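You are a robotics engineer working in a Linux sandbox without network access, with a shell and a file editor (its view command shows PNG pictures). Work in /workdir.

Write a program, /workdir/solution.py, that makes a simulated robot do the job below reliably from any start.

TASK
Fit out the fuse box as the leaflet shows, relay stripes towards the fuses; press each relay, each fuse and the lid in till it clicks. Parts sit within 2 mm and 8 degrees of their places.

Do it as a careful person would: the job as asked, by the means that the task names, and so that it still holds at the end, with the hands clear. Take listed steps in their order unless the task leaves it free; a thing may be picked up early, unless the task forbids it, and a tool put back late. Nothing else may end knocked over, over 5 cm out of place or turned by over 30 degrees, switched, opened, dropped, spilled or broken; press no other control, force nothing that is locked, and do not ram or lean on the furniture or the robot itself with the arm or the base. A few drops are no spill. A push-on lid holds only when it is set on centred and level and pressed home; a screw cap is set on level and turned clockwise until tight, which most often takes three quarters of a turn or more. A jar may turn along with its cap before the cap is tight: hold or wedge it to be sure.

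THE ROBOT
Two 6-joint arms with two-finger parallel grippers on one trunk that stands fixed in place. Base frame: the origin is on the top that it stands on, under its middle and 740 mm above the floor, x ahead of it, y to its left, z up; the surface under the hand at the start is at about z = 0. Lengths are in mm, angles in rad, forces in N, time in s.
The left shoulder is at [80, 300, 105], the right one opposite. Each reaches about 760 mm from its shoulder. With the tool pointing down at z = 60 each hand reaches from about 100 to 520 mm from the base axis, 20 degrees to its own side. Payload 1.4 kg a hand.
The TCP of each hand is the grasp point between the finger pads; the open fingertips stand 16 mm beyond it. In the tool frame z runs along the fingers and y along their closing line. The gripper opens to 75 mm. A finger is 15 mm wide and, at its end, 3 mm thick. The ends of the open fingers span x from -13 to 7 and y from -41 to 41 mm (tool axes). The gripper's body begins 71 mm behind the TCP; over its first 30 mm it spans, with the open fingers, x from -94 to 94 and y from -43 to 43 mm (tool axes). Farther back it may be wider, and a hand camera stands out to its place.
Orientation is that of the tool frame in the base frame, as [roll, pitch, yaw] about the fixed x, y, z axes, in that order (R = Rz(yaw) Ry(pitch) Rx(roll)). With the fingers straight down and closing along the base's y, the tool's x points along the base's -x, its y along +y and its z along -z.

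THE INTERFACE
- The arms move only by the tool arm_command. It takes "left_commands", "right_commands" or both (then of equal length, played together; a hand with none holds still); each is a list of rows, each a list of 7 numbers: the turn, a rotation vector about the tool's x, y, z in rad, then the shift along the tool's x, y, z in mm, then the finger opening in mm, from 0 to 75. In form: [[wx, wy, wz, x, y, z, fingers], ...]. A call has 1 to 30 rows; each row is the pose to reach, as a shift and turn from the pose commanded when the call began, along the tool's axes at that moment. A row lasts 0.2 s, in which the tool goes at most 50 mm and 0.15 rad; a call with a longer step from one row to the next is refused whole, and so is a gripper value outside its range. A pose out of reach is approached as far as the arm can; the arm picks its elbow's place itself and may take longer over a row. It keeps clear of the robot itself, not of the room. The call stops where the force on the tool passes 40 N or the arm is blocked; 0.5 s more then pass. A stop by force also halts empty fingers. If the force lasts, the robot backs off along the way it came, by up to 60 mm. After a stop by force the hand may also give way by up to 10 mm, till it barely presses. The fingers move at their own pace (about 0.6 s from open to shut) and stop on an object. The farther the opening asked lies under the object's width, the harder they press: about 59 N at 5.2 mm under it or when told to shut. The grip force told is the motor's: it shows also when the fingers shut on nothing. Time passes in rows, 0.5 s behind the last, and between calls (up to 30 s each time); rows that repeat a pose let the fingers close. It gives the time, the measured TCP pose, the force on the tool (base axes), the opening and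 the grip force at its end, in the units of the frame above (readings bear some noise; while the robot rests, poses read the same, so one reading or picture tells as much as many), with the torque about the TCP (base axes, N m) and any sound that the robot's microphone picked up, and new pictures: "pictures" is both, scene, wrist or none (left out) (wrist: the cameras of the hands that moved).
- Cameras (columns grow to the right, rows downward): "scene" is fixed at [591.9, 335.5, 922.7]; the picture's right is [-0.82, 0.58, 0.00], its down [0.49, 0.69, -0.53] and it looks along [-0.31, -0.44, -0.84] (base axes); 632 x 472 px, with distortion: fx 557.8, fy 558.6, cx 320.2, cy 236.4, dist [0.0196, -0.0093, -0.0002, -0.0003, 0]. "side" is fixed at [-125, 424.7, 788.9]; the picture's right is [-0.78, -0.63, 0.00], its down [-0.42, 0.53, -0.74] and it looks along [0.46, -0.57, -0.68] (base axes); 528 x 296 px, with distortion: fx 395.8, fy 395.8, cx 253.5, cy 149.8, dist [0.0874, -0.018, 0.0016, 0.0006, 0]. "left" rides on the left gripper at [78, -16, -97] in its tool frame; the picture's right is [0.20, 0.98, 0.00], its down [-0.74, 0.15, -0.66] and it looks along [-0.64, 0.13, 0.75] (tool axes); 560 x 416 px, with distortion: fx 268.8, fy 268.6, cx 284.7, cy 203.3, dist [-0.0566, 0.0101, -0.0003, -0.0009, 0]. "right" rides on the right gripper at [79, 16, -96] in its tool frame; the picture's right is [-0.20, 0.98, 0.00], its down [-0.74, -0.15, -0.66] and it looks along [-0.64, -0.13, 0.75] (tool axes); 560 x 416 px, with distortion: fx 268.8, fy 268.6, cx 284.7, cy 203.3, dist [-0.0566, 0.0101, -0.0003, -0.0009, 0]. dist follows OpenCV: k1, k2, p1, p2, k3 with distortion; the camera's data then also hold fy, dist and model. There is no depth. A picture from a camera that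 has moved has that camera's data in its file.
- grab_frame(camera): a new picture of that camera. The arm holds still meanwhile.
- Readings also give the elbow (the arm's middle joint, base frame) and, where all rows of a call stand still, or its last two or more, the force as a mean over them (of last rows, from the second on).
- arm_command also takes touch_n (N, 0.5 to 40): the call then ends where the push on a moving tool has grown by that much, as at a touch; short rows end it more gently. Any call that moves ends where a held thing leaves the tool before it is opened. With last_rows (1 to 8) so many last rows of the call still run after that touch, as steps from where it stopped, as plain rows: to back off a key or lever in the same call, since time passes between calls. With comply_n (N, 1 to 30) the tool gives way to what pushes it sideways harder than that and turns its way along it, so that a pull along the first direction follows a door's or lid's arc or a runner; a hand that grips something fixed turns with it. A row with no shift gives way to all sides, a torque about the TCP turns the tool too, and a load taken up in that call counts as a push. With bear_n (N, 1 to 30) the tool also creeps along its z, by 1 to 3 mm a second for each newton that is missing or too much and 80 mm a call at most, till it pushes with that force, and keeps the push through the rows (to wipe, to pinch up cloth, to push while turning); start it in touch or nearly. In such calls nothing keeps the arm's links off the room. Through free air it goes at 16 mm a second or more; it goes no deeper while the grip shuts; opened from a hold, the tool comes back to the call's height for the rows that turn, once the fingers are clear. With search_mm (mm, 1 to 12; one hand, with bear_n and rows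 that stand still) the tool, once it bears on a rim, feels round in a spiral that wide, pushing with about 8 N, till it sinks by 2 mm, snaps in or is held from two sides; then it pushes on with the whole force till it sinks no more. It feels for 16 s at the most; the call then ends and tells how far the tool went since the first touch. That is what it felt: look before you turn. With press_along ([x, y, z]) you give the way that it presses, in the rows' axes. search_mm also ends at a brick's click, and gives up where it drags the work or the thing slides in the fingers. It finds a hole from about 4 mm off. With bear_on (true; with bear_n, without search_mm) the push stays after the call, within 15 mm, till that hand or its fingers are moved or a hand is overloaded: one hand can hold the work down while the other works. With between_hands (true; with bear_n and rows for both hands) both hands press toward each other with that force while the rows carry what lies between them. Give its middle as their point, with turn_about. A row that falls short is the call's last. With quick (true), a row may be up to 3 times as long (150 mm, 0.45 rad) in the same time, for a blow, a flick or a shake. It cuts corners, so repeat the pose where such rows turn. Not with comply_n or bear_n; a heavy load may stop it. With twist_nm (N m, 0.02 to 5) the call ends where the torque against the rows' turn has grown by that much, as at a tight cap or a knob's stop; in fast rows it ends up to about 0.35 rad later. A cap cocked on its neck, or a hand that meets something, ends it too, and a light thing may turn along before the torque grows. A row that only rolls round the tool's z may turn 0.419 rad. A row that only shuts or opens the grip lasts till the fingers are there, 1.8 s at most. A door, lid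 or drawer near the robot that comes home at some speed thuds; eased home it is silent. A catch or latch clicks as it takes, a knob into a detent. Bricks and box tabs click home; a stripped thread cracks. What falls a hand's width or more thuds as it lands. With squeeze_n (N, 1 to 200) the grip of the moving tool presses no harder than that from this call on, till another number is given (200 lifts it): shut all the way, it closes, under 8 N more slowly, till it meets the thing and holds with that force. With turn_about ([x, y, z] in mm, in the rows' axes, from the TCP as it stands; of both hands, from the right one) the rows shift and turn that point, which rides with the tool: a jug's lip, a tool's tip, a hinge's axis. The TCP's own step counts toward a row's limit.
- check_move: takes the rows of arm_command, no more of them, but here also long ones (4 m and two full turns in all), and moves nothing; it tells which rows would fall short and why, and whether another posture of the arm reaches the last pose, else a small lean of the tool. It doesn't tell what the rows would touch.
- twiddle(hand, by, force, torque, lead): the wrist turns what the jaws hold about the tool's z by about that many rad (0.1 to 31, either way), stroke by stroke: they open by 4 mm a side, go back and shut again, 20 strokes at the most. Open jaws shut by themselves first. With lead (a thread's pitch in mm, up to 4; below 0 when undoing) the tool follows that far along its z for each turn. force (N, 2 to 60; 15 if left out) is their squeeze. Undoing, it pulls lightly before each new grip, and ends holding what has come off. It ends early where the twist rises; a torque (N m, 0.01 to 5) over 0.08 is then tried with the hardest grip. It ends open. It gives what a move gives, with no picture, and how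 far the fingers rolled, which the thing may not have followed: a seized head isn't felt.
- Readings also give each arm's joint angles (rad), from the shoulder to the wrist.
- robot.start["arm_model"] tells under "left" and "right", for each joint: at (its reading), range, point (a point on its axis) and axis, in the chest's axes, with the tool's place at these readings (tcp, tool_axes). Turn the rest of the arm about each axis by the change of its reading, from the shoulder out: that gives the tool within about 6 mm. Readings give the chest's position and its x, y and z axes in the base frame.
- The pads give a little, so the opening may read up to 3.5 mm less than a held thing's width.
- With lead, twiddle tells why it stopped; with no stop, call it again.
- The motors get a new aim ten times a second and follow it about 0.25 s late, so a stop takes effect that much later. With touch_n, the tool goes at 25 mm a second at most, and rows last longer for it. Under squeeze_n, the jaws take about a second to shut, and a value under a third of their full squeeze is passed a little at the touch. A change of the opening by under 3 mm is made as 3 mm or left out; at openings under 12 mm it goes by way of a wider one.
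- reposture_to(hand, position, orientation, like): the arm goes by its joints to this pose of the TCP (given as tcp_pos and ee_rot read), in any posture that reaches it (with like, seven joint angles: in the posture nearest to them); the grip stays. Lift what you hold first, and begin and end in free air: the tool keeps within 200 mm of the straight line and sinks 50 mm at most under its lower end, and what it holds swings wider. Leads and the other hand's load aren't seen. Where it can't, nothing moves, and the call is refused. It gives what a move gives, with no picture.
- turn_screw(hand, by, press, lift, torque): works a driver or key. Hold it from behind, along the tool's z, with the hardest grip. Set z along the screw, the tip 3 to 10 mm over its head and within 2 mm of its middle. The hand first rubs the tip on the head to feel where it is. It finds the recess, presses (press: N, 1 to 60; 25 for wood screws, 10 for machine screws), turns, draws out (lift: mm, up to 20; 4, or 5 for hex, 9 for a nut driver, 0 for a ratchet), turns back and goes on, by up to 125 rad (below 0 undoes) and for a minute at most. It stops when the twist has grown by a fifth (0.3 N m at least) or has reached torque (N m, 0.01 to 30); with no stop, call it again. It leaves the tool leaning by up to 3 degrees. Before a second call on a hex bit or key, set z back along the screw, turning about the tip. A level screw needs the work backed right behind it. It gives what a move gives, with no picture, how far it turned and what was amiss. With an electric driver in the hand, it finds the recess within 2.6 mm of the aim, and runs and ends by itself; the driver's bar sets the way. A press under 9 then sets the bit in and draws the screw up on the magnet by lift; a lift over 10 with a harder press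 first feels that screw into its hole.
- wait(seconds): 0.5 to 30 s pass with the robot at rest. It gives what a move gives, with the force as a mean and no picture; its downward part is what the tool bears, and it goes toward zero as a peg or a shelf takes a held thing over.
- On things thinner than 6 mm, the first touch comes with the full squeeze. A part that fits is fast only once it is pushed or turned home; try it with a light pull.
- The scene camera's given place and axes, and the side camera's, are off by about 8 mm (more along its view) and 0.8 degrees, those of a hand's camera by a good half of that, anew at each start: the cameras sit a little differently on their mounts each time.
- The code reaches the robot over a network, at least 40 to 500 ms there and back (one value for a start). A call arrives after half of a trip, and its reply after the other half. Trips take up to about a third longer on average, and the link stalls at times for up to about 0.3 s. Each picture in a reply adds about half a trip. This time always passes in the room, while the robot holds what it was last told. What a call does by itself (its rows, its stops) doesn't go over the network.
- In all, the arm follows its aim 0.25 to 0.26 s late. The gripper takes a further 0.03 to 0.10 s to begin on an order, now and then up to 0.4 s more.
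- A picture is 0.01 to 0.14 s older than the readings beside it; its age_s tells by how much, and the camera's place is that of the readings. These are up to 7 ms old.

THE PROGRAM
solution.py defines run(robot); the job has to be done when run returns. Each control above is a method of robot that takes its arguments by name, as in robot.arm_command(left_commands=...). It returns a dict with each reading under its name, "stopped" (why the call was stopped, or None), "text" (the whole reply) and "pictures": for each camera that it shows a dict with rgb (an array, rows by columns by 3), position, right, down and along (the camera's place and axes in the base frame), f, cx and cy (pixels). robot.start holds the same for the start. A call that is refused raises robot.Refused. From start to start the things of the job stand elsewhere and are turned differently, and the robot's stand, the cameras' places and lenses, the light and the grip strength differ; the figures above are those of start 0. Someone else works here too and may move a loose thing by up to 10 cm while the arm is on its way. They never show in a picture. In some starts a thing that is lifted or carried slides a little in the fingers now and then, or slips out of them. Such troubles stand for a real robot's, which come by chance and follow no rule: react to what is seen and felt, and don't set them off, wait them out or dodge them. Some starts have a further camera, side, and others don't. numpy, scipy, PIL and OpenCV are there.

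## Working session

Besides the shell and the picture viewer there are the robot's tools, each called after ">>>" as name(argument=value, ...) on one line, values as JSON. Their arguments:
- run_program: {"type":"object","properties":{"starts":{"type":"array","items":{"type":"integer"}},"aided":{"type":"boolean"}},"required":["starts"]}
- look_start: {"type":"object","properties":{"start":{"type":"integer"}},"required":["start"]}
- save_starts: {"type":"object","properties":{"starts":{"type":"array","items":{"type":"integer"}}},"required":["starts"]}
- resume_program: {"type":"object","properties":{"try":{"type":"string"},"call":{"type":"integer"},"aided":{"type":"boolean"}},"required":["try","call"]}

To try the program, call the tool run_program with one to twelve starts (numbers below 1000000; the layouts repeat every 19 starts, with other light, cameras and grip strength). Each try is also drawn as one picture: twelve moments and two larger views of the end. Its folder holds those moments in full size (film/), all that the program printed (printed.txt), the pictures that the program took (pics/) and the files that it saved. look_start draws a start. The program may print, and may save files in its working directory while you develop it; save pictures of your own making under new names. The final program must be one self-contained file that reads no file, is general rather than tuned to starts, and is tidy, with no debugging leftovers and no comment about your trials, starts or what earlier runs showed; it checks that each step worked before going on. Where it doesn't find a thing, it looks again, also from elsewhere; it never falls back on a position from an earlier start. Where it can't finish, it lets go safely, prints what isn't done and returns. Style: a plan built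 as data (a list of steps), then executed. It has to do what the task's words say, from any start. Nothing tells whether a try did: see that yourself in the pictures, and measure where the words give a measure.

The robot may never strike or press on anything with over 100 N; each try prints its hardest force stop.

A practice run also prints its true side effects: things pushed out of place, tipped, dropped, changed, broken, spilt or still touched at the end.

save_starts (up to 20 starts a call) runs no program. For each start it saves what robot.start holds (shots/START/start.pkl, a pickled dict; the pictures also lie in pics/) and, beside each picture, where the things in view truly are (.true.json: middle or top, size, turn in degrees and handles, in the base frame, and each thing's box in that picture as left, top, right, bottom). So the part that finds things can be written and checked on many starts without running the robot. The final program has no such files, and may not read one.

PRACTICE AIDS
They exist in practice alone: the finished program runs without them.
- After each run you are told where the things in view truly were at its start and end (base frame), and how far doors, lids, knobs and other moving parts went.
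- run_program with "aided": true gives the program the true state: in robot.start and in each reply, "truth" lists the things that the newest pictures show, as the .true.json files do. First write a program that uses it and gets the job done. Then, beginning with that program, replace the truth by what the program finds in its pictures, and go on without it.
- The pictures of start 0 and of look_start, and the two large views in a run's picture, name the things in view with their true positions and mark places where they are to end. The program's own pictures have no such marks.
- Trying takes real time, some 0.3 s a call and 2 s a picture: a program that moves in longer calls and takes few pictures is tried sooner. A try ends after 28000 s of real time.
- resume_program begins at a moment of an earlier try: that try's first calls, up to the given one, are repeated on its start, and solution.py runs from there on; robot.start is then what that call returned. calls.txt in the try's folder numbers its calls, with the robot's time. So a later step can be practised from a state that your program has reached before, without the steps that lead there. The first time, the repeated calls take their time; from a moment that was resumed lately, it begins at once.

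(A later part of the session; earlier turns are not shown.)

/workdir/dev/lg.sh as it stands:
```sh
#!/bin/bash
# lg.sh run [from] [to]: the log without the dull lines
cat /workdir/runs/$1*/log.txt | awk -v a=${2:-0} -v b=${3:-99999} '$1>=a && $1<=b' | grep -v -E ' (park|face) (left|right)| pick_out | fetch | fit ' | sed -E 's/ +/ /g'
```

```bash
cd /workdir; cat src/i_bench.py src/h_plan.py
```

```text
# ------------------------------------------------------- knowing the table

PARK = np.array([-0.5, -0.25, 1.25, 1.35, 1.57, 0])
LOOKS = {"right": [(310, -110), (330, -430), (490, -150), (120, -90)],
         "left": [(330, 110), (120, 110), (280, 350), (510, 300), (510, 90)]}
BLIND_SPOT = block(ROOM, [-200, 410, 0], [110, 900, 200])  # beside the left arm
UNSEEN = [block(ROOM, [170, -800, 0], [800, 800, 72]), block(ROOM, [0, -200, 0], [800, 200, 52])]


def within(T, x, y, low, high):
    """Which places lie in a rectangle that is given in the frame T."""
    local = place(inv(T), np.stack([x, y, 0 * x], -1))[..., :2]
    return ((local > low) & (local < high)).all(-1)


class Bench(Rig):
    """The robot and what it knows of the things on its table."""

    def __init__(self, robot):
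        super().__init__(robot)
        self.boxes, self.views = [], []  # the places that the box has had, and all views of its print
        self.holder = self.leaflet = self.lid = None
        self.parts = []  # the loose ones
        self.seated = []  # with their frames on the box
        self.surveyed = False
        self.upset = False  # whether there has been trouble in this step, so that a part may have fallen

    @property
    def box(self):
        return self.boxes[-1]

    def blocks(self, without=()):
        edge = 520 if self.holder is None else max(self.holder[1, 3] + 340, 450)
        blocks = [ROBOT[0], BLIND_SPOT, block(ROOM, [-200, edge, 0], [900, 1200, 160]), block(ROOM, [300, edge + 80, 0], [900, 1200, 300])]
        if not self.surveyed and "unknown" not in without:
            blocks += UNSEEN
        if self.leaflet is not None:
            blocks.append(block(self.leaflet @ turn(1, rad(20)), [-3, -216, -70], [200, 216, 286]))
        elif "unknown" not in without:
            blocks.append(block(shift(465) @ turn(1, rad(20)), [0, -900, -50], [300, 900, 900]))
        return blocks + self.stands() + self.loose(without)

    def stands(self):
        """The blocks of the holder, and of the box with what is in it."""
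        blocks = [] if self.holder is None else [block(self.holder, [-HOLDER[0], -HOLDER[1], 0], HOLDER)]
        if self.boxes:
            blocks += [block(self.box, [-x, -y, -BOX_HEIGHT], [x, y, z]) for x, y, z in ((135, 60, 0), (150, 68, -43))]
            blocks += [block(self.box, [-150, -15, -BOX_HEIGHT], [0, 15, -8])]
            blocks += [(self.box @ T, half) for part in self.seated for T, half in part.blocks()[:1 + (part.kind == "lid")]]
        return blocks

    def loose(self, without):
        return [b for thing in self.parts + [self.lid] if thing is not None and thing not in without for b in thing.blocks()]

    def floor(self, x, y, lid=False):
        """The height at which a loose part, or the lid, would rest; NaN where none is to be looked for."""
        heights = np.zeros_like(x)
        if self.holder is not None:
            heights[within(self.holder, x, y, -np.array(HOLDER[:2]), HOLDER[:2])] = HOLDER[2]
        heights[within(self.box, x, y, [-158, -68], [150, 68])] = np.nan
        heights[within(self.box, x, y, [-130, -55], [130, 55])] = BOX_HEIGHT if self.upset else np.nan
        for part in self.seated:
            half = SHAPES[part.kind].half[:2] + 7
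            heights[within(self.box @ part.T, x, y, -half, half)] = np.nan
        if self.leaflet is not None:
            heights[within(self.leaflet, x, y, [-8, -218], [400, 218])] = np.nan
        if self.lid is not None and not lid:
            heights[within(self.lid.T, x, y, [-66, -141], [66, 141])] = np.nan
        heights[(x < 104) & (abs(y) > 192) | (np.hypot(x, y) < 66)] = np.nan
        heights[(np.hypot(x - 60, abs(y) - 300) > 660) | (y < -570) & (not lid)] = np.nan
        return heights

    def park(self, arm):
        if abs(arm.q - PARK).max() > 0.08:
            self.travel(arm, arm.links(PARK)[-1], 25)

    def usable(self, picture, box):
        """Which points of the print neither the robot nor a part hides."""
        bodies = [(box @ T, half) for part in self.seated for T, half in part.blocks()[:1]]
        bodies += [(arm.tool @ T, half) for arm in self.arms if arm.load is not None
                   for T, half in arm.load.blocks()[:1 + (arm.load.kind != "lid")]]
        return copy.copy(picture).screen(bodies, 0.6).sees(PRINT_POINTS, box)

    def view_box(self, arm, picture, play):
        """Learns from a picture where the box is and how the arm errs; tells whether it showed the print."""
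        count = 0
        if self.boxes:
            box, count, sharpness = seek_print(picture, self.box, self.usable(picture, self.box), play)
        if not count or count < max(0.6 * self.usable(picture, box).sum(), 60):
            box, count, sharpness = find_box(picture, functools.partial(self.usable, picture))
        if not count:
            return False
        if not self.boxes or np.linalg.norm(place(box, PRINT_POINTS) - place(self.box, PRINT_POINTS), axis=1).max() > play:
            self.boxes.append(planar(*box[:2, 3], yaw_of(box), BOX_HEIGHT))
        self.views.append(dict(arm=arm.name, q=arm.q, lag=arm.lag, seen=inv(picture.pose) @ box,
                               place=len(self.boxes) - 1, weight=view_weight(arm.tool, box, sharpness)))
        self.boxes = calibrate(self.arms, self.boxes, self.views)
        return True

    def find_box(self, arm):
        """Looks for the box where it was, then all over the table."""
        places = [self.box[:2, 3]] * 2 if self.boxes else []
        postures = []
        for x, y in places + LOOKS["right"] + LOOKS["left"][:2] + [(230, -230), (400, -20)]:
            try:
                self.face(arm, (x, y, 30), (260, 300), 35, postures[:1] if len(places) and len(postures) == 1 else ())
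            except Trouble:
                continue
            postures.append(arm.q)
            if self.view_box(arm, self.picture(arm), 8 if self.surveyed else 64):
                return
        raise Trouble("the box is not to be seen")

    def calibrate(self, arm):
        """Views the print of the box from postures that differ as much as they can; gives the pictures."""
        if not self.boxes:
            self.find_box(arm)
        pictures, good = [], 0
        while good < 7:
            if len(pictures) == 12:
                raise Trouble("too few views of the box")
            self.face(arm, self.box[:3, 3], (200, 260), 45 if good < 2 else 35, [picture.q for picture in pictures])
            pictures.append(self.picture(arm))
            good += self.view_box(arm, pictures[-1], 64 if good < 3 else 24)
        return pictures

    def look_around(self, arm, pictures):
        """Adds to the pictures what the arm can see of the table; the left one keeps to its side."""
        chart, fresh = Chart(*TABLE, 10), pictures
        x, y = chart.x, chart.y
        reach = (np.hypot(x - 80, y - 200) < 550) & (y < 440) | (np.hypot(x - 220, y + 290) < 250)
        bare = (x > 25) & (np.hypot(x, y) > 75) & ((x > 115) | (abs(y) < 190))
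        blind = np.float32(reach & bare & ((y > 0) | (arm is self.right)))
        blind *= np.random.default_rng(self.routes).uniform(0.7, 1, x.shape)
        self.park(self.other(arm))
        for _ in range(14):
            for _, _, worth in chart.views(fresh, 10):
                blind *= ramp(cv2.erode(worth, np.ones((3, 3))), 0.25, 0.06)
            wants, fresh = blur(blind, 4) * (blind > 0.3), []
            if wants.max() < 0.03:
                break
            target = np.array([x.flat[wants.argmax()], y.flat[wants.argmax()], 0])
            try:
                self.face(arm, target, (250, 300, 350), 25)
                fresh.append(self.picture(arm))
            except Trouble:
                blind[np.hypot(x - target[0], y - target[1]) < 45] = 0
            blind[np.hypot(x - target[0], y - target[1]) < 25] = 0
            pictures += fresh

    def survey(self):
        """Calibrates both arms on the box and finds all things."""
        self.boxes, self.views, pictures = [], [], []
        for arm in self.arms:
            self.fit_camera(arm)
        for arm in (self.right, self.left):
            self.park(self.other(arm))
            pictures += self.calibrate(arm)
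        for arm in self.arms:
            self.look_around(arm, pictures)
        for picture in pictures:
            picture.pose = picture.arm.links(picture.q)[-1] @ picture.arm.mount
        arms = {arm.name: arm for arm in self.arms}
        misses = [gap(arms[view["arm"]].links(view["q"])[-1] @ arms[view["arm"]].mount @ view["seen"], self.boxes[view["place"]])[0]
                  for view in self.views]
        if np.sort(misses)[-2] > 4:
            raise Trouble("the views of the box disagree")
        self.take_stock(pictures)

    def fit_camera(self, arm):
        """Finds how the camera sits on the hand."""
        self.grip(arm, OPEN)
        fits = [fit_mount([self.picture(arm)], MOUNTS[arm.name], OPEN)]
        for x, y in LOOKS[arm.name]:
            if fits[-1][1] > 0.55:
                break
            self.park(self.other(arm))
            self.face(arm, (x, y, 0), (300, 340), 35)
            fits.append(fit_mount([self.picture(arm)], MOUNTS[arm.name], OPEN))
        arm.mount = max(fits, key=lambda fit: fit[1])[0]

    def look_again(self):
        """Finds all things anew, from other places than before."""
        self.surveyed, pictures = False, []
        for arm in self.arms:
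            self.look_around(arm, pictures)
        self.surveyed = True
        self.find_box(self.right)
        self.take_stock(pictures)

    def take_stock(self, pictures):
        """Finds the things in pictures of the whole table."""
        self.leaflet, self.holder, self.lid, self.parts = find_leaflet(pictures), find_holder(pictures), None, []
        if not any(part.kind == "lid" for part in self.seated):
            self.lid = find_lid(pictures, self.floor)
        wanted = self.wanted()
        for part in self.loose_parts(pictures, Chart(*TABLE, 2)):
            if wanted[part.colour] > 0 or part.fit > 0.55:
                wanted[part.colour] -= 1
                self.parts.append(part)
        self.surveyed = True

    def wanted(self):
        """How many parts of each colour aren't in the box yet."""
        return collections.Counter(FUSES + RELAYS) - collections.Counter(part.colour for part in self.seated)

    def loose_parts(self, pictures, chart):
        """The parts that the pictures show on a chart, the surest first."""
        kept = []
        for part in sorted(find_parts(pictures, chart, self.floor, list(self.wanted()), self.upset), key=lambda each: -each.fit):
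            if part.T[2, 2] > 0.7 and abs(part.T[2, 3] - HOLDER[2]) < 5:
                slots = place(self.holder, [(x, y, HOLDER[2]) for x, y, _, _ in SLOTS[part.kind]])
                if np.linalg.norm(slots - part.T[:3, 3], axis=1).min() > 8:
                    continue
            if part.fit > 0.3 and all(np.linalg.norm(part.middle - other.middle) > 20 for other in kept):
                kept.append(part)
        return kept

    def inspect(self, part):
        """Looks closely at a part and its neighbours; gives the part as it is found, or None."""
        postures = []
        for arm in (self.left, self.left, self.right):
            try:
                self.park(self.other(arm))
                self.face(arm, part.middle, (170, 200, 240), 20, postures if arm is self.left else ())
            except Trouble:
                continue
            postures.append(arm.q)
            found = [new for new in self.loose_parts([self.picture(arm).screen(self.stands(), -1.5)], Chart(part.middle, 140, 2)) if new.fit > 0.45]
            self.parts = found + [old for old in self.parts if all(np.linalg.norm(new.middle - old.middle) > 20 for new in found)]
            alike = [new for new in found if new.colour == part.colour]
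            same = [new for new in alike if np.linalg.norm(new.middle - part.middle) < 20]
            if same:
                return same[0]
            if alike and len(postures) > 1:
                break
        self.parts = [old for old in self.parts if old is not part]
        return None

    def inspect_lid(self):
        """Looks closely at the lid where it was; failing that, all over the table."""
        arm, postures = self.right, []
        for look in range(4):
            if self.lid is None or look == 2:
                self.look_again()
            if self.lid is None:
                break
            self.face(arm, self.lid.middle, (200, 240), 20, postures[-1:])
            postures.append(arm.q)
            picture = self.picture(arm)
            for lid in (self.lid, find_lid([picture], self.floor)):
                T, share = locate(picture, "lid", "black", lid.T[:3, 3], ["sunk"]) if lid else (None, 0)
                if share > 0.55:
                    self.lid = Thing("black", T)
                    return
        raise Trouble("the lid is not to be seen")

    def pick_out(self, colour):
        """A loose part of this colour that has just been seen from close by."""
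        def ease(part):
            return max([grip.score + 3 * grip.ready for grip in choose_grips(self, part, self.arms)], default=-9) + 10 * min(part.fit, 0.6)

        for search in range(3):
            for _ in range(4):
                own = [part for part in self.parts if part.colour == colour]
                part = self.inspect(max(own, key=ease)) if own else None
                if part is not None:
                    return part
            if search < 2:
                self.upset = self.upset or search > 0
                self.look_again()
        raise Trouble(f"no {colour} {KINDS[colour]} is to be seen")


# ------------------------------------------------------------ choosing grips

# The tool's frame on a thing. A `ready` grip allows a handover; one with a `way` is for pushing that way.
Grip = collections.namedtuple("Grip", "arm frame width opening ready score way", defaults=[None])
HANDY = np.array([260, 80, 0])  # where the left hand takes things best
NUDGE, STANDOFF = 35.0, 8.0  # how far a part is pushed, and from how far behind it


def pinch(point, yaw, tilt, roll=0.0):
    """Tool frames with the pads at a point. A negative tilt lowers the camera."""
    return shift(*point) @ turn(2, yaw) @ turn(0, roll) @ DOWN @ turn(1, tilt) @ shift(*-PAD)


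def lowest(frames, balls):
    return (place(frames, balls[:, :3])[..., 2] - balls[:, 3]).min(-1)


def table_grips(part):
    """Ways to take a resting part: tool frames, the width between the pads, and which allow a handover."""
    T, (thick, wide, tall), pins = part.T, BODY[part.kind], PINS[part.kind]
    if abs(T[2, 2]) > 0.7:
        tilts = [-50, -45, -40, 25, 30, 35]
        holds = [(1, [0, 0, tall / 2], wide)] + [(0, [0, 0, tall / 2], thick)] * (part.kind == "relay")
    else:
        tilts = [-45, -35, -25, -12, 0, 12, 22, 32]
        holds = [(1, [0, 0, 6], wide)] + [(2, [0, y, (tall - pins) / 2], tall + pins) for y in ((-8, 8) if part.kind == "fuse" else (0,))]
    for axis, point, width in holds:
        yaw, tilt, roll = grid(math.atan2(-T[0, axis], T[1, axis]) + np.array([0, math.pi]), rad(tilts), rad([-5, 0, 5]))
        frames = pinch(spot(T, point), yaw, tilt, roll)
        if abs(T[2, 2]) > 0.7:
            yield frames, width, np.zeros(len(frames), bool), abs(roll)
            continue
        headward = frames[:, :3, 0] @ T[:3, 2] > 0
        ready = (axis == 1) & np.where(headward, tilt > rad(-15), tilt < rad(-20))
        for height in ([0.5] if part.kind == "fuse" else [6, 12]):
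            drop = lowest(frames, finger_pair(width)) - (T[2, 3] - thick / 2 + height)
            yield shift(z=-drop) @ frames, width, ready, abs(roll) + 0.15 * abs(tilt) + 0.1 * (axis == 2) + 0.005 * height


def choose_grips(rig, part, arms):
    """The grips on a resting part that are in reach and clear of other things, the surest first."""
    blocks, found = rig.blocks((part,)) + ROBOT, []
    for frames, width, ready, awkward in table_grips(part):
        for arm in arms:
            reach = np.minimum(arm.slack(frames), arm.slack(shift(z=50) @ frames))
            own = np.flatnonzero(reach > 0.04)
            if not len(own):
                continue
            q = arm.joints(frames[own])
            room = rig.room_at(arm, (part,), alone=True, fingers=False, shy=0)(q)
            ease = 8 * np.minimum(reach[own] - 0.3, 0) + 0.1 * np.minimum(body_room(*arm_balls(arm, q, False)) - 35, 0)
            for play in (7, 4.5, 2.5):
                fingers = finger_pair(width + 2 * play)
                clear = np.minimum(distance(place(frames[own], fingers[:, :3]), fingers[:, 3], blocks), room / 2)
                scores = np.minimum(clear, play) + ease - 10 * awkward[own]
                found += [Grip(arm, inv(part.T) @ frames[k], width, width + 2 * play, ready[k] and arm is rig.left, score)
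                          for k, score, free in zip(own, scores, clear) if free > 1.2]
    return sorted(found, key=lambda grip: -grip.score)


def grip_ease(rig, part, T):
    """How well a part could be taken if it lay at the frame T."""
    T, part.T = part.T, T
    scores = [grip.score for grip in choose_grips(rig, part, rig.arms)]
    away = np.linalg.norm(part.middle - HANDY)
    part.T = T
    return max(scores, default=-4) - 0.02 * away


def choose_nudges(rig, part):
    """Places from which shut fingers can push a lying part to where it is easier to take, the best first."""
    if abs(part.T[2, 2]) > 0.7:
        return []
    blocks, fingers, found = rig.blocks((part,)) + ROBOT, finger_pair(0), []
    points, radii, ease = part.balls()[:, :3], part.balls()[:, 3], grip_ease(rig, part, part.T)
    yaw, tilt, roll = grid(rad(np.arange(0, 360, 20)), rad(np.arange(-45, 36, 10)), rad(np.arange(-40, 41, 20)))
    tools = pinch(part.middle, yaw, tilt, roll)
    tools = shift(z=part.middle[2] - BODY[part.kind][0] / 2 + 1.5 - lowest(tools, fingers)) @ tools
    for angle in rad(np.arange(0, 360, 15)):
        way = np.array([math.cos(angle), math.sin(angle), 0])
        free = distance(points + np.linspace(0, NUDGE, 5)[:, None, None] * way, radii, blocks)
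        if free.min() < min(free[0], 2) - 2 or not rig.floor(*(part.middle + NUDGE * way)[:2, None])[0] < part.middle[2]:
            continue
        gain = grip_ease(rig, part, shift(*NUDGE * way) @ part.T) - ease
        starts = shift(*-way * (((part.middle - points) @ way + radii).max() + STANDOFF)) @ tools
        ends = shift(*way * (NUDGE + STANDOFF)) @ starts
        for arm in rig.arms:
            own = np.flatnonzero(np.min([arm.slack(T) for T in (starts, ends, shift(z=50) @ starts)], 0) > 0.1)
            if gain < 0.3 or not len(own):
                continue
            room = rig.room_at(arm, alone=True, fingers=False, shy=10)(arm.joints(np.array([starts[own], ends[own]]))).min(0)
            clear = np.min([distance(place(T[own], fingers[:, :3]), fingers[:, 3], near)
                            for T, near in ((starts, blocks + part.blocks()), (ends, blocks))] + [room / 2], 0)
            scores = np.minimum(clear, 6) + 0.7 * gain - np.hypot(tilt, roll)[own]
            found += [(scores[k], Grip(arm, inv(part.T) @ starts[own[k]], 0, 0, False, clear[k], way))
                      for k in np.argsort(-scores)[:3] if clear[k] > 2]
    return [grip for _, grip in sorted(found, key=lambda each: -each[0])]


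def choose_bed(rig, arm):
    """The tool frame at which an arm can let go of its part, so that it lies free and handy for the left hand."""
    part = arm.load
    x, y = grid(np.arange(110, 480, 22.0), np.arange(-260, 300, 22.0))
    beds = np.c_[x, y, 0 * x + 4][:, None]
    free = np.minimum(np.minimum(distance(beds, 0, rig.blocks()), distance(beds, 55, ROBOT)), 75)
    handy = free - 0.06 * np.hypot(x - HANDY[0], y - HANDY[1]) - 0.03 * np.hypot(x - arm.tool[0, 3], y - arm.tool[1, 3])
    index, yaw, raised, rolled = grid(np.argsort(-handy)[:40], rad(np.arange(0, 360, 30)), rad([0, 10, 20, 30, 45, 60]),
                                      rad([0, 180] if part.kind == "fuse" else [0, 90, 180, 270]))
    grounds = planar(x[index], y[index], yaw)
    frames = grounds @ turn(1, raised) @ rests(part.kind)["flat"] @ turn(2, rolled) @ inv(part.T)
    again = np.max([rig.left.slack(grounds @ pinch([5, 0, 5], turned, rad(tilt))) for turned, tilt in ((0, 0), (math.pi, -25))], 0)
    good = frames[:, 2, 2] < -0.6
    frames, scores = frames[good], (handy[index] / 15 - 5 * raised + 8 * np.minimum(again, 0.4))[good]
    balls = np.vstack([finger_pair(arm.opening + 16), part.balls()])
    frames = shift(z=1 - lowest(frames, balls)) @ frames
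    reach = np.minimum(arm.slack(frames), arm.slack(shift(z=50) @ frames))
    scores += np.where(reach > 0.08, 8 * np.minimum(reach, 0.3), -99) + 3 * np.minimum(lowest(frames, HAND_BALLS) / 20, 1)
    order = np.argsort(-scores)[:400]
    order = order[reach[order] > 0.08]
    if len(order):
        room = rig.room_at(arm, alone=True, fingers=False)(arm.joints(frames[order]))
        clear = np.minimum(room, distance(place(frames[order], balls[:, :3]), balls[:, 3], rig.blocks()))
        best = np.argmax(np.where(clear > 6, scores[order] + np.minimum(clear, 25) / 5, -999))
        if clear[best] > 6:
            return frames[order[best]]
    raise Trouble("no free place to lay a part on")


def pressing_reach(arm, T, grips):
    """How far the joints stay from their limits while a thing is brought to the frame T and pressed home, with each grip."""
    pressed = np.array([arm.pressing(T @ grip, spot(inv(grip), [0, 0, -5]), 25) for grip in grips])
    return np.min([slack(pressed) + 0.05] + [arm.slack(shift(z=z) @ T @ grips) for z in (-8, 35)], 0)


def head_grip(arm, kind, socket, closing):
    """The tool's frame on a part, closing along the part's x (0) or y (1), that best reaches its socket."""
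    yaw, tilt = grid(rad(np.array([90, 270]) - 90 * closing), rad(np.arange(-30, 11, 5)))
    grips = pinch([0, 0, BODY[kind][2] - 9], yaw, tilt)
    reach = pressing_reach(arm, socket, grips)
    if reach.max() < 0:
        raise Trouble("the socket is out of reach")
    return grips[np.argmax(np.where(reach > 0, np.minimum(reach, 0.3) - 0.5 * abs(tilt + rad(14)), -9))]


def choose_meeting(rig, grips):
    """Where a part is best held for passing it on, with these tool frames on it: low, over bare table."""
    random = np.random.default_rng(rig.routes)
    frames = shift(*random.uniform([120, -150, 90], [420, 250, 260], (20000, 3)).T)
    frames[:, :3, :3] = Rotation.from_quat(random.normal(size=(len(frames), 4))).as_matrix()
    rooms, blocks = [rig.room_at(arm, alone=True) for arm in rig.arms], rig.blocks()
    for _ in range(5):
        tools = [(arm, room, frames @ grip @ shift(z=-back)) for arm, room, grip in zip(rig.arms, rooms, grips) for back in (0, 55)]
        scores = np.min([arm.slack(T) for arm, _, T in tools], 0)
        keep = np.argsort(-(np.minimum(scores, 0.35) - frames[:, 2, 3] / 2500))[:120]
        frames, scores = frames[keep], scores[keep]
        for arm, room, T in tools:
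            scores = np.minimum(scores, np.nan_to_num(room(arm.joints(T[keep])) / 100, nan=-9))
        bare = distance(frames[:, None, :3, 3] * [1, 1, 0], 0, blocks)
        stretch = np.maximum(np.hypot(frames[:, 0, 3] - 60, abs(frames[:, 1, 3]) + 300) - 480, 0)
        order = np.argsort(-(np.minimum(scores, 0.35) - (frames[:, 2, 3] + stretch) / 1500 + np.minimum(bare, 50) / 800))[:15]
        best, score = frames[order[0]], scores[order[0]]
        nudges = shift(*random.normal(0, 15, (3, 15 * 40)))
        nudges[:, :3, :3] = Rotation.from_rotvec(random.normal(0, 0.1, (len(nudges), 3))).as_matrix()
        frames = np.vstack([best[None], np.repeat(frames[order], 40, 0) @ nudges])
    return best, score


def lid_grip(rig, lid):
    """The right hand's grip on the lid's handle, and the seat, of two, that it reaches best with it."""
    arm = rig.right
    yaw, tilt = grid(rad([90, 270]), rad(np.arange(-30, 31, 5)))
    grips = pinch([0, 0, 0], yaw, tilt)
    grips = shift(z=2.5 - lowest(grips, finger_pair(0))) @ grips
    seats = SOCKETS["lid"][0] @ turn(2, [0, math.pi])
    taking = np.minimum(arm.slack(lid.T @ grips), arm.slack(shift(z=35) @ lid.T @ grips))
    reach = np.array([np.minimum(taking, pressing_reach(arm, rig.box @ seat, grips)) for seat in seats])
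    way, best = np.unravel_index(np.argmax(np.minimum(reach, 0.3) - 0.3 * abs(tilt + rad(10))), reach.shape)
    return Grip(arm, grips[best], BODY["lid"][0], 36, True, 9), seats[way]
```

```bash
cd /workdir; cat src/f_rig.py src/g_scene.py; dev/lg.sh 033_start37 800 | head -80
```

```text
# ------------------------------------------------------------------ moving

def paced(way, side, stride):
    """Rows along a way of joint angles: eased at both ends, `stride` mm at the most."""
    frames = forward(side, way)
    moves = np.linalg.norm(np.diff(frames[:, :3, 3], axis=0), axis=1) / stride
    turns = Rotation.from_matrix(np.swapaxes(frames[:-1, :3, :3], 1, 2) @ frames[1:, :3, :3]).magnitude() / 0.135
    covered = np.r_[0, np.cumsum(np.maximum(moves, turns) + 1e-9)]
    count = math.ceil(covered[-1] + (1 if covered[-1] > 1.5 else 0))
    speeds = np.ones(count)
    speeds[[0, -1]] = 0.5
    marks = np.cumsum(speeds) / speeds.sum() * covered[-1]
    return np.stack([np.interp(marks, covered, joint) for joint in way.T], -1)


class Rig:
    """Both arms, their way to the robot and the blocks that they keep clear of."""

    def __init__(self, robot):
        self.robot = robot
        self.left, self.right = self.arms = [Arm("left"), Arm("right")]
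        self.routes = 0
        self.clicked = False  # whether the last that was heard of a push fit was that it took
        self.note(robot.start)

    def note(self, reply):
        for sound in re.findall("snap|pop", str(reply.get("heard"))):
            self.clicked = sound == "snap"
        for arm in self.arms:
            arm.read(reply)

    def other(self, arm):
        return self.right if arm is self.left else self.left

    def blocks(self, without=()):
        raise NotImplementedError

    def room_at(self, arm, without=(), alone=False, fingers=True, shy=15):
        """A function that tells, for joint angles, how many mm the arm and its load stay clear.

        The robot keeps a distance from its own body, which is allowed for with `shy` mm.
        """
        blocks = self.blocks(without)
        others, other_radii = arm_balls(self.other(arm), self.other(arm).q)
        coarse = (other_radii > 5) | (np.arange(len(others)) % 5 == 0)
        others, other_radii = others[coarse], np.maximum(other_radii[coarse], 7)

        def room(q):
            points, radii = arm_balls(arm, q, fingers)
            least = np.minimum(body_room(points, radii) - shy, barred_room(arm, q))
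            points, radii = points[..., 3:, :], radii[3:]
            least = np.min([least, distance(points, radii, blocks), (points[..., 2] - radii).min(-1)], 0)
            return least if alone else np.minimum(least, apart(points, radii, others, other_radii) - 5)

        return room

    def send(self, arm, path, trembling=0, then=()):
        """Plays rows of joint angles; gives the reason why they were stopped, if they were.

        A tremor that dies away is laid on the last so many rows; the rows `then` follow these.
        """
        swings = np.r_[np.zeros(len(path) - trembling), np.linspace(1, 0, trembling), np.zeros(len(then))]
        path = np.vstack([path, *then])
        shaken = path + np.outer(swings * (-1) ** np.arange(len(path)), TREMOR)
        for k in range(0, len(path), 30):
            piece = shaken[k:k + 30]
            try:
                reply = self.robot.arm_command(**{arm.name + "_commands": arm.rows(piece)})
            except self.robot.Refused as refusal:
                arm.aim = None
                raise Trouble(f"a move was refused: {refusal}") from refusal
            stop = reply["stopped"] or next((why for key, why in reply.items() if "out of reach" in key), None)
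            known = not stop and arm.aim is not None
            if known:
                arm.passed(path[k:k + 30])
            arm.aim = forward(arm.side, piece[-1]) if known else None
            self.note(reply)
            if stop:
                return stop
        return None

    def permitted(self, arm, path):
        """Whether the robot would take these joint angles; it is asked where they come near its body."""
        if body_room(*arm_balls(arm, path)).min() > 60:
            return True
        path = path[np.linspace(0, len(path) - 1, min(len(path), 30)).round().astype(int)]
        try:
            short = re.search(r"\(row (\d+):", self.robot.check_move(**{arm.name + "_commands": arm.rows(path)})["text"])
        except self.robot.Refused:
            return True
        if short:
            arm.barred.append(path[int(short[1]) - 1])
        return not short

    def anchor(self, arm):
        """Commands the pose that the arm is in, so that the command is known again; in free air only."""
        aim = forward(arm.side, np.clip(arm.q, JOINT_LOW + 0.02, JOINT_HIGH - 0.02))
        try:
            self.note(self.robot.reposture_to(
                hand=arm.name, position=aim[:3, 3].tolist(), like=np.insert(arm.q, 2, 0).tolist(),
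                orientation=Rotation.from_matrix(aim[:3, :3]).as_euler("xyz").tolist()))
            arm.aim = aim
        except self.robot.Refused:
            arm.aim = None

    def aimed(self, arm):
        """The joint angles from which the next move starts."""
        return arm.q if arm.aim is None else inverse(arm.side, arm.aim)

    def way_to(self, arm, goal, margin=14, then=None):
        """Rows of a free way to a frame, from which the arm can go straight on to the frame `then`."""
        if arm.slack(goal) < 0:
            raise Trouble("out of reach")
        if arm.aim is None:
            self.anchor(arm)
        last = arm.joints(blend(goal, goal if then is None else then, 4))
        for _ in range(5):
            if barred_room(arm, last).min() < 0:
                break
            self.routes += 1
            corners = route(self.aimed(arm), arm.joints(goal), self.room_at(arm), margin, self.routes)
            legs = [paced(np.linspace(a, b, 60), arm.side, 42) for a, b in zip(corners, corners[1:])]
            path = np.vstack([row for leg in legs for row in (leg, leg[-1:])])
            if self.permitted(arm, np.vstack([path, last])):
                return path
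        raise Trouble("too near the robot's body")

    def travel(self, arm, goal, margin=14, then=None):
        stop = self.send(arm, self.way_to(arm, goal, margin, then))
        if stop:
            raise Trouble(f"stopped on the way: {stop}")

    def straight(self, arm, goal, stride):
        """Rows of the straight way to a frame."""
        start = self.aimed(arm)
        way = np.vstack([start, arm.joints(blend(arm.links(start)[-1], goal, 24))])
        if not np.isfinite(way).all():
            raise Trouble("out of reach")
        return paced(way, arm.side, stride)

    def line(self, arm, goal, stride=20):
        """Goes straight to a frame; gives the reason why it was stopped, if it was."""
        return self.send(arm, self.straight(arm, goal, stride))

    def ease(self, arm, goal, stride=20):
        """As line, but comes to rest closer to the frame than friction would let it."""
        way = self.straight(arm, goal, stride)
        return self.send(arm, np.vstack([way, np.tile(way[-1], (12, 1))]), 12)

    def grip(self, arm, opening):
        if opening != arm.jaws:
            arm.jaws = opening
            self.send(arm, np.array([self.aimed(arm)]))

    def rise(self, arm, height):
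        """Goes up, at first straight, also where the command lies deeper than the tool."""
        bottom = arm.tool[2, 3]
        for _ in range(4):
            lack = bottom + height - arm.tool[2, 3]
            start = arm.links(self.aimed(arm))[-1]
            steps = [step for step in np.arange(lack + 3, 5, -6) if arm.slack(shift(z=step) @ start) > 0.03]
            goal = shift(z=steps[0]) @ start if steps else arm.over(start, lack + 3)
            if lack < 6 or arm.slack(goal) < 0:
                break
            if self.line(arm, goal, 14) and arm.load is not None and arm.tool[2, 3] < bottom + 20:
                raise Trouble(f"the {arm.load.colour} {arm.load.kind} can't be lifted")
        if arm.aim is None:
            self.anchor(arm)

    def picture(self, arm):
        picture = Picture(self.robot.grab_frame(camera=arm.name)["pictures"][arm.name], arm.tool @ arm.mount)
        corners = arm_corners(arm, True) + arm_corners(self.other(arm), False)
        solids = [solid(place(inv(picture.pose), points)) for points in corners]
        picture.solids = [planes for planes in solids if planes[:, 3].max() > 20]  # nearer ones are too coarse
        picture.arm, picture.q = arm, arm.q
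        arm.casts.append(picture.wood[:2] - WOOD)
        picture.cast = np.median(arm.casts, 0)
        return picture

    def viewpoints(self, arm, target, distances, margin=25):
        """Free tool frames from which the camera has the target in clear view, and how steeply each looks."""
        yaw, tilt, roll, far = grid(rad(np.arange(0, 360, 15)), rad(np.arange(-45, 46, 15)), rad(np.arange(-30, 31, 15)), distances)
        frames = turn(2, yaw) @ turn(0, roll) @ DOWN @ turn(1, tilt)
        sights = frames[:, :3, :3] @ arm.mount[:3, :3] @ [0, -0.26, 0.966]
        eyes = target - sights * far[:, None]
        frames[:, :3, 3] = eyes - frames[:, :3, :3] @ arm.mount[:3, 3]
        good = (sights[:, 2] < -0.55) & (arm.slack(frames) > 0.1)
        frames, sights, eyes = frames[good], sights[good], eyes[good]
        q = arm.joints(frames)
        good = self.room_at(arm)(q) > margin
        others = arm_balls(self.other(arm), self.other(arm).q)
        middles, radii = arm_balls(arm, q)
        for k in np.flatnonzero(good):
            good[k] = not (hidden(eyes[k], target[None], middles[k, :16], radii[:16] + 25)[0]
                           or hidden(eyes[k], target[None], others[0], others[1] + 25)[0])
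        ways = target + (eyes[:, None] - target) * np.linspace(0.25, 0.9, 8)[:, None]
        good &= distance(ways, 0, self.blocks(("unknown",))) > 12
        return frames[good], -sights[good, 2]

    def face(self, arm, target, distances, margin=25, unlike=()):
        """Takes the camera to a steep view of the target that isn't far to go, nor like the given postures."""
        frames, steep = self.viewpoints(arm, np.array(target, float), distances, margin)
        if not len(frames):
            raise Trouble("no place to look from")
        q = arm.joints(frames)
        scores = 3 * steep - 0.3 * np.linalg.norm((q - arm.q) * [1, 1, 1, 0.6, 0.6, 0.3], axis=1)
        scores += np.random.default_rng(self.routes).normal(0, 0.08, len(scores))
        if len(unlike):
            scores += 3 * np.linalg.norm((q[:, None] - unlike) * [1.5, 1.5, 1.5, 1, 1.3, 0.5], axis=-1).min(1)
        self.travel(arm, frames[scores.argmax()], margin - 5)


# ------------------------------------------------------------ finding things

class Thing:
    """A part or the lid. Its frame is in the room while it rests, on the tool while it is held."""

    def __init__(self, colour, T, fit=1.0):
        self.colour, self.kind, self.T, self.fit = colour, KINDS[colour], T, fit
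        self.striped = self.kind != "relay"  # whether it is known which way round it is

    def read_stripe(self, picture, T):
        """Turns a relay's frame to its stripe, if the picture shows that at T; gives the turn."""
        scores = stripe_scores(picture, T)
        quarters = turn(2, scores.argmax() * math.pi / 2 * (scores.max() > 0.15))
        self.T, self.striped = self.T @ quarters, self.striped or scores.max() > 0.15
        return quarters

    @property
    def middle(self):
        return spot(self.T, SHAPES[self.kind].middle)

    def blocks(self):
        thick, wide, tall = BODY[self.kind]
        x, y = {"fuse": (1, 12.5), "relay": (10, 10), "lid": (60, 135)}[self.kind]
        return [block(self.T, [-thick / 2, -wide / 2, 0], [thick / 2, wide / 2, tall]),
                block(self.T, [-x, -y, -PINS[self.kind]], [x, y, 0])]

    def balls(self):
        return block_balls(self.blocks(), 12 if self.kind == "lid" else 5)


class Chart:
    """A square of the table seen from above: rows along y, columns along x."""

    def __init__(self, middle, half, step):
        self.corner, self.step = np.array(middle[:2], float) - half + step / 2, step
        self.x, self.y = np.meshgrid(*(c + np.arange(0, 2 * h, step) for c, h in zip(self.corner, np.broadcast_to(half, 2))))

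    def views(self, pictures, heights):
        """For each picture: where the cells at these heights are in it, and how good its view of them is."""
        points = np.stack(np.broadcast_arrays(self.x, self.y, heights), -1).reshape(-1, 3)
        for picture in pictures:
            local = place(inv(picture.pose), points)
            lengths = np.linalg.norm(local, axis=1)
            steep = (picture.pose[2, 3] - points[:, 2]) / lengths
            at = picture.project(local).reshape(*self.x.shape, 2).astype(np.float32)
            worth = (steep * 300 / lengths) ** 4 * (steep > 0.55) * (local[:, 2] > 0.55 * lengths) * (lengths < 560)
            if worth.any():
                yield picture, at, (worth.reshape(self.x.shape) * sample(picture.free, at)).astype(np.float32)

    def merge(self, pictures, heights, measure):
        """The mean over all views of a measure that is taken of each picture's tones on the chart."""
        total, weight = 0 * np.atleast_3d(measure(np.zeros(self.x.shape + (3,), np.float32))), np.full(self.x.shape + (1,), 1e-3, np.float32)
        for picture, at, worth in self.views(pictures, heights):
            total = total + np.atleast_3d(measure(sample(picture.tones, at))) * worth[..., None]
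            weight += worth[..., None]
        return total / weight

    def match(self, image, shapes, yaws):
        """For each yaw, the best place for a pattern of rectangles as a score and a frame, the best first."""
        reach = max(math.hypot(abs(x) + a, abs(y) + b) for x, y, a, b, _ in shapes)
        size = 2 * math.ceil(reach / self.step) + 1
        pattern = drawing([size * self.step / 2] * 2, self.step, shapes)
        pattern /= pattern[pattern > 0].sum()
        found = []
        for yaw in yaws:
            turned = cv2.warpAffine(pattern, cv2.getRotationMatrix2D((size // 2, size // 2), -math.degrees(yaw), 1), (size, size))
            _, score, _, cell = cv2.minMaxLoc(cv2.filter2D(image, -1, turned, borderType=cv2.BORDER_CONSTANT))
            found.append((score, planar(*self.corner + np.array(cell) * self.step, yaw)))
        return sorted(found, key=lambda each: -each[0])


TABLE = (340, -70), np.array([370, 590])  # the middle and half size of what the arms can reach
ALL_ROUND = rad(np.arange(0, 360, 4))


def find_box(picture, usable):
    """Seeks the box all over a picture whose own place may be known only roughly; gives what track_print does."""
    chart = Chart(picture.at_height([picture.centre - [0, 60]], BOX_HEIGHT)[0], 330, 2.5)

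    def lines(tones):
        light, plain = tones[..., 2], blur(likeness(tones, "metal"), 2)
        return np.clip(blur(light, 0.8) - blur(light, 2), -0.05, 0.1) * plain * ramp(blur(light, 5), 0.3, -0.2)

    image = chart.merge([picture], BOX_HEIGHT, lines)[..., 0]
    shapes = [(x, y, a + (value > 0), b + (value > 0), value) for x, y, a, b, value in print_shapes()]
    for _, ground in chart.match(image, shapes, ALL_ROUND)[:4]:
        guess = shift(z=BOX_HEIGHT) @ ground
        box, count, weight = seek_print(picture, guess, np.ones(len(PRINT_POINTS), bool), 48)
        if box[2, 2] > 0.97 and count > max(0.6 * usable(box).sum(), 60):
            slipped = max(track_print(picture, box @ shift(x), usable(box @ shift(x)))[1] for x in (-62, 62))
            if count > 1.08 * slipped:
                return box, count, weight
    return None, 0, None


def find_holder(pictures):
    """The frame under the middle of the board that holds parts, or None."""
    def holes(tones):
        dark = cv2.morphologyEx(tones[..., 2], cv2.MORPH_BLACKHAT, np.ones((27, 27)))
        return ramp(dark, 0.1, 0.6) * ramp(blur(tones[..., 1], 12), 0.1, 0.25)

    slots = SLOTS["fuse"] + SLOTS["relay"]
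    shapes = [(0, 0, 110, 85, -0.05)] + [(x, y, a + 4, b + 4, -0.3) for x, y, a, b in slots] + [(*slot, 1) for slot in slots]
    chart = Chart(*TABLE, 2)
    _, T = chart.match(chart.merge(pictures, HOLDER[2], holes)[..., 0], shapes, ALL_ROUND)[0]
    chart = Chart(T[:2, 3], 165, 1)
    score, T = chart.match(chart.merge(pictures, HOLDER[2], holes)[..., 0], shapes, yaw_of(T) + rad(np.arange(-3, 3.1, 0.5)))[0]
    return T if score > 0.25 else None


def find_leaflet(pictures):
    """The frame in the middle of the leaflet's foot, x pointing behind it, or None."""
    chart = Chart(*TABLE, 3)
    image = chart.merge(pictures, 0, lambda tones: likeness(tones, "metal") * ramp(tones[..., 2], -0.6, -0.1))[..., 0]
    score, T = chart.match(image, [(6, 0, 24, 240, -1), (15, 0, 15, 210, 1)], rad(np.arange(-30, 31, 1.5)))[0]
    return T if score > 0.55 else None


def find_lid(pictures, floor):
    """The lid, where it waits on the table, or None."""
    def bar(tones):
        dark = cv2.morphologyEx(tones[..., 2], cv2.MORPH_BLACKHAT, np.ones((13, 13)))
        return ramp(dark, 0.1, 0.5) * blur(likeness(tones, "metal"), 10)

    chart = Chart(*TABLE, 2.5)
    image = chart.merge(pictures, LID_TOP + 10, bar)[..., 0] * cv2.erode(np.float32(floor(chart.x, chart.y, True) == 0), np.ones((25, 25)))
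    score, T = chart.match(image, [(0, 0, 22, 50, -0.35), (0, 0, 7, 35, 1)], ALL_ROUND[:45])[0]
    return Thing("black", shift(z=LID_TOP) @ T) if score > 0.2 else None


def find_parts(pictures, chart, floor, colours, tumbled):
    """What may be parts of these colours; floor(x, y) is the height that they rest at, NaN where none can."""
    heights = floor(chart.x, chart.y)
    radii = np.hypot(*np.meshgrid(*[np.arange(-16, 17) * chart.step] * 2))
    disc, ring = (radii < 10).astype(np.float32), ((radii > 25) & (radii < 32)).astype(np.float32)
    plain = {"grey", "white"} <= set(colours)  # these two are sought as one
    for kind in ("fuse", "relay"):
        own = [colour for colour in colours if KINDS[colour] == kind and not (plain and colour == "white")]
        if not own:
            continue
        tops = top_height(kind, np.nan_to_num(heights))
        images = chart.merge(pictures, tops, lambda tones: np.dstack([likeness(tones, colour) for colour in own]))
        for colour, image in zip(own, np.moveaxis(images, -1, 0)):
            blobs = cv2.filter2D(image, -1, disc / disc.sum() - 1.6 * ring / ring.sum()) * np.isfinite(heights)
            for _ in range(10 if colour in SHADES else 5):
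                cell = np.unravel_index(blobs.argmax(), blobs.shape)
                if blobs[cell] < 0.15:
                    break
                point = np.array([chart.x[cell], chart.y[cell], tops[cell]])
                around = np.hypot(chart.x - point[0], chart.y - point[1]) < 20
                blobs[around] = 0
                views, levels = best_views(pictures, point)[:2], np.unique(heights[around & np.isfinite(heights)])
                fits = [examine(picture, colour, point, levels, floor, tumbled) for picture in views]
                if fits:
                    T = max(fits, key=lambda each: each[1])[0]
                    name = grey_or_white(views, T) if plain and colour == "grey" else colour
                    yield Thing(name, T, np.mean([share for _, share in fits]))


def top_height(kind, level):
    """How high a part that rests at a level shows most of itself."""
    return level + (23 if kind == "relay" else np.where(level == HOLDER[2], 18, 7))


def examine(picture, colour, point, levels, floor, tumbled):
    """The frame of a part that shows at a point and rests at one of the levels, and how well it fits.

    Only where one may have `tumbled` is it taken to stand on its head or its pins.
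    """
    kind, fits = KINDS[colour], []
    for level in levels:
        near = np.r_[picture.at_height(picture.pixels([point]), top_height(kind, level))[0, :2], level]
        T, share = locate(picture, kind, colour, near, ("flat", "sunk")[:1 + (level == HOLDER[2])])
        if tumbled and share < 0.25:
            T, share = locate(picture, kind, colour, near, ("inverted", "upright"))
            share -= 0.2
        floats = abs(floor(*spot(T, SHAPES[kind].middle)[:2, None])[0] - level) > 1
        fits.append((T, share * (not floats)))
    return max(fits, key=lambda each: each[1])


def best_views(pictures, point):
    """The pictures that show a point and its surroundings, the nearest and steepest first."""
    around = point + np.array([[0, 0, 0], [16, 0, 0], [-16, 0, 0], [0, 16, 0], [0, -16, 0]])
    ways = [(picture.pose[:3, 3] - point, picture) for picture in pictures if picture.sees(around).all()]
    return [picture for way, picture in sorted(ways, key=lambda each: -each[0][2] ** 2 / np.linalg.norm(each[0]) ** 3)]
 804 1536.0 TROUBLE no place to look from
 806 1539.5 TROUBLE no place to look from
 808 1541.7 look_around right list9
 827 1573.7 TROUBLE no place to look from
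 842 1609.2 find_box right
 844 1614.3 view_box right pic 8
 844 1614.3 -> True
 844 1614.3 take_stock list22
 844 1614.3 TROUBLE no place to look from
 844 1614.3 recover
 844 1614.3 close
 844 1614.3 find_box right
 846 1619.1 view_box right pic 8
 846 1619.1 -> True
 846 1619.1 inspect_lid
 846 1619.1 TROUBLE no place to look from
 846 1619.1 recover
 846 1619.1 close
 846 1619.1 find_box right
 848 1621.3 view_box right pic 8
 848 1621.3 -> True
 848 1621.3 inspect_lid
 848 1621.3 TROUBLE no place to look from
 848 1621.3 recover
 848 1621.3 close
 848 1621.3 find_box right
 850 1623.2 view_box right pic 8
 850 1623.2 -> True
 850 1623.2 inspect_lid
 850 1623.2 TROUBLE no place to look from
 850 1623.2 withdraw
 850 1623.2 recover
```

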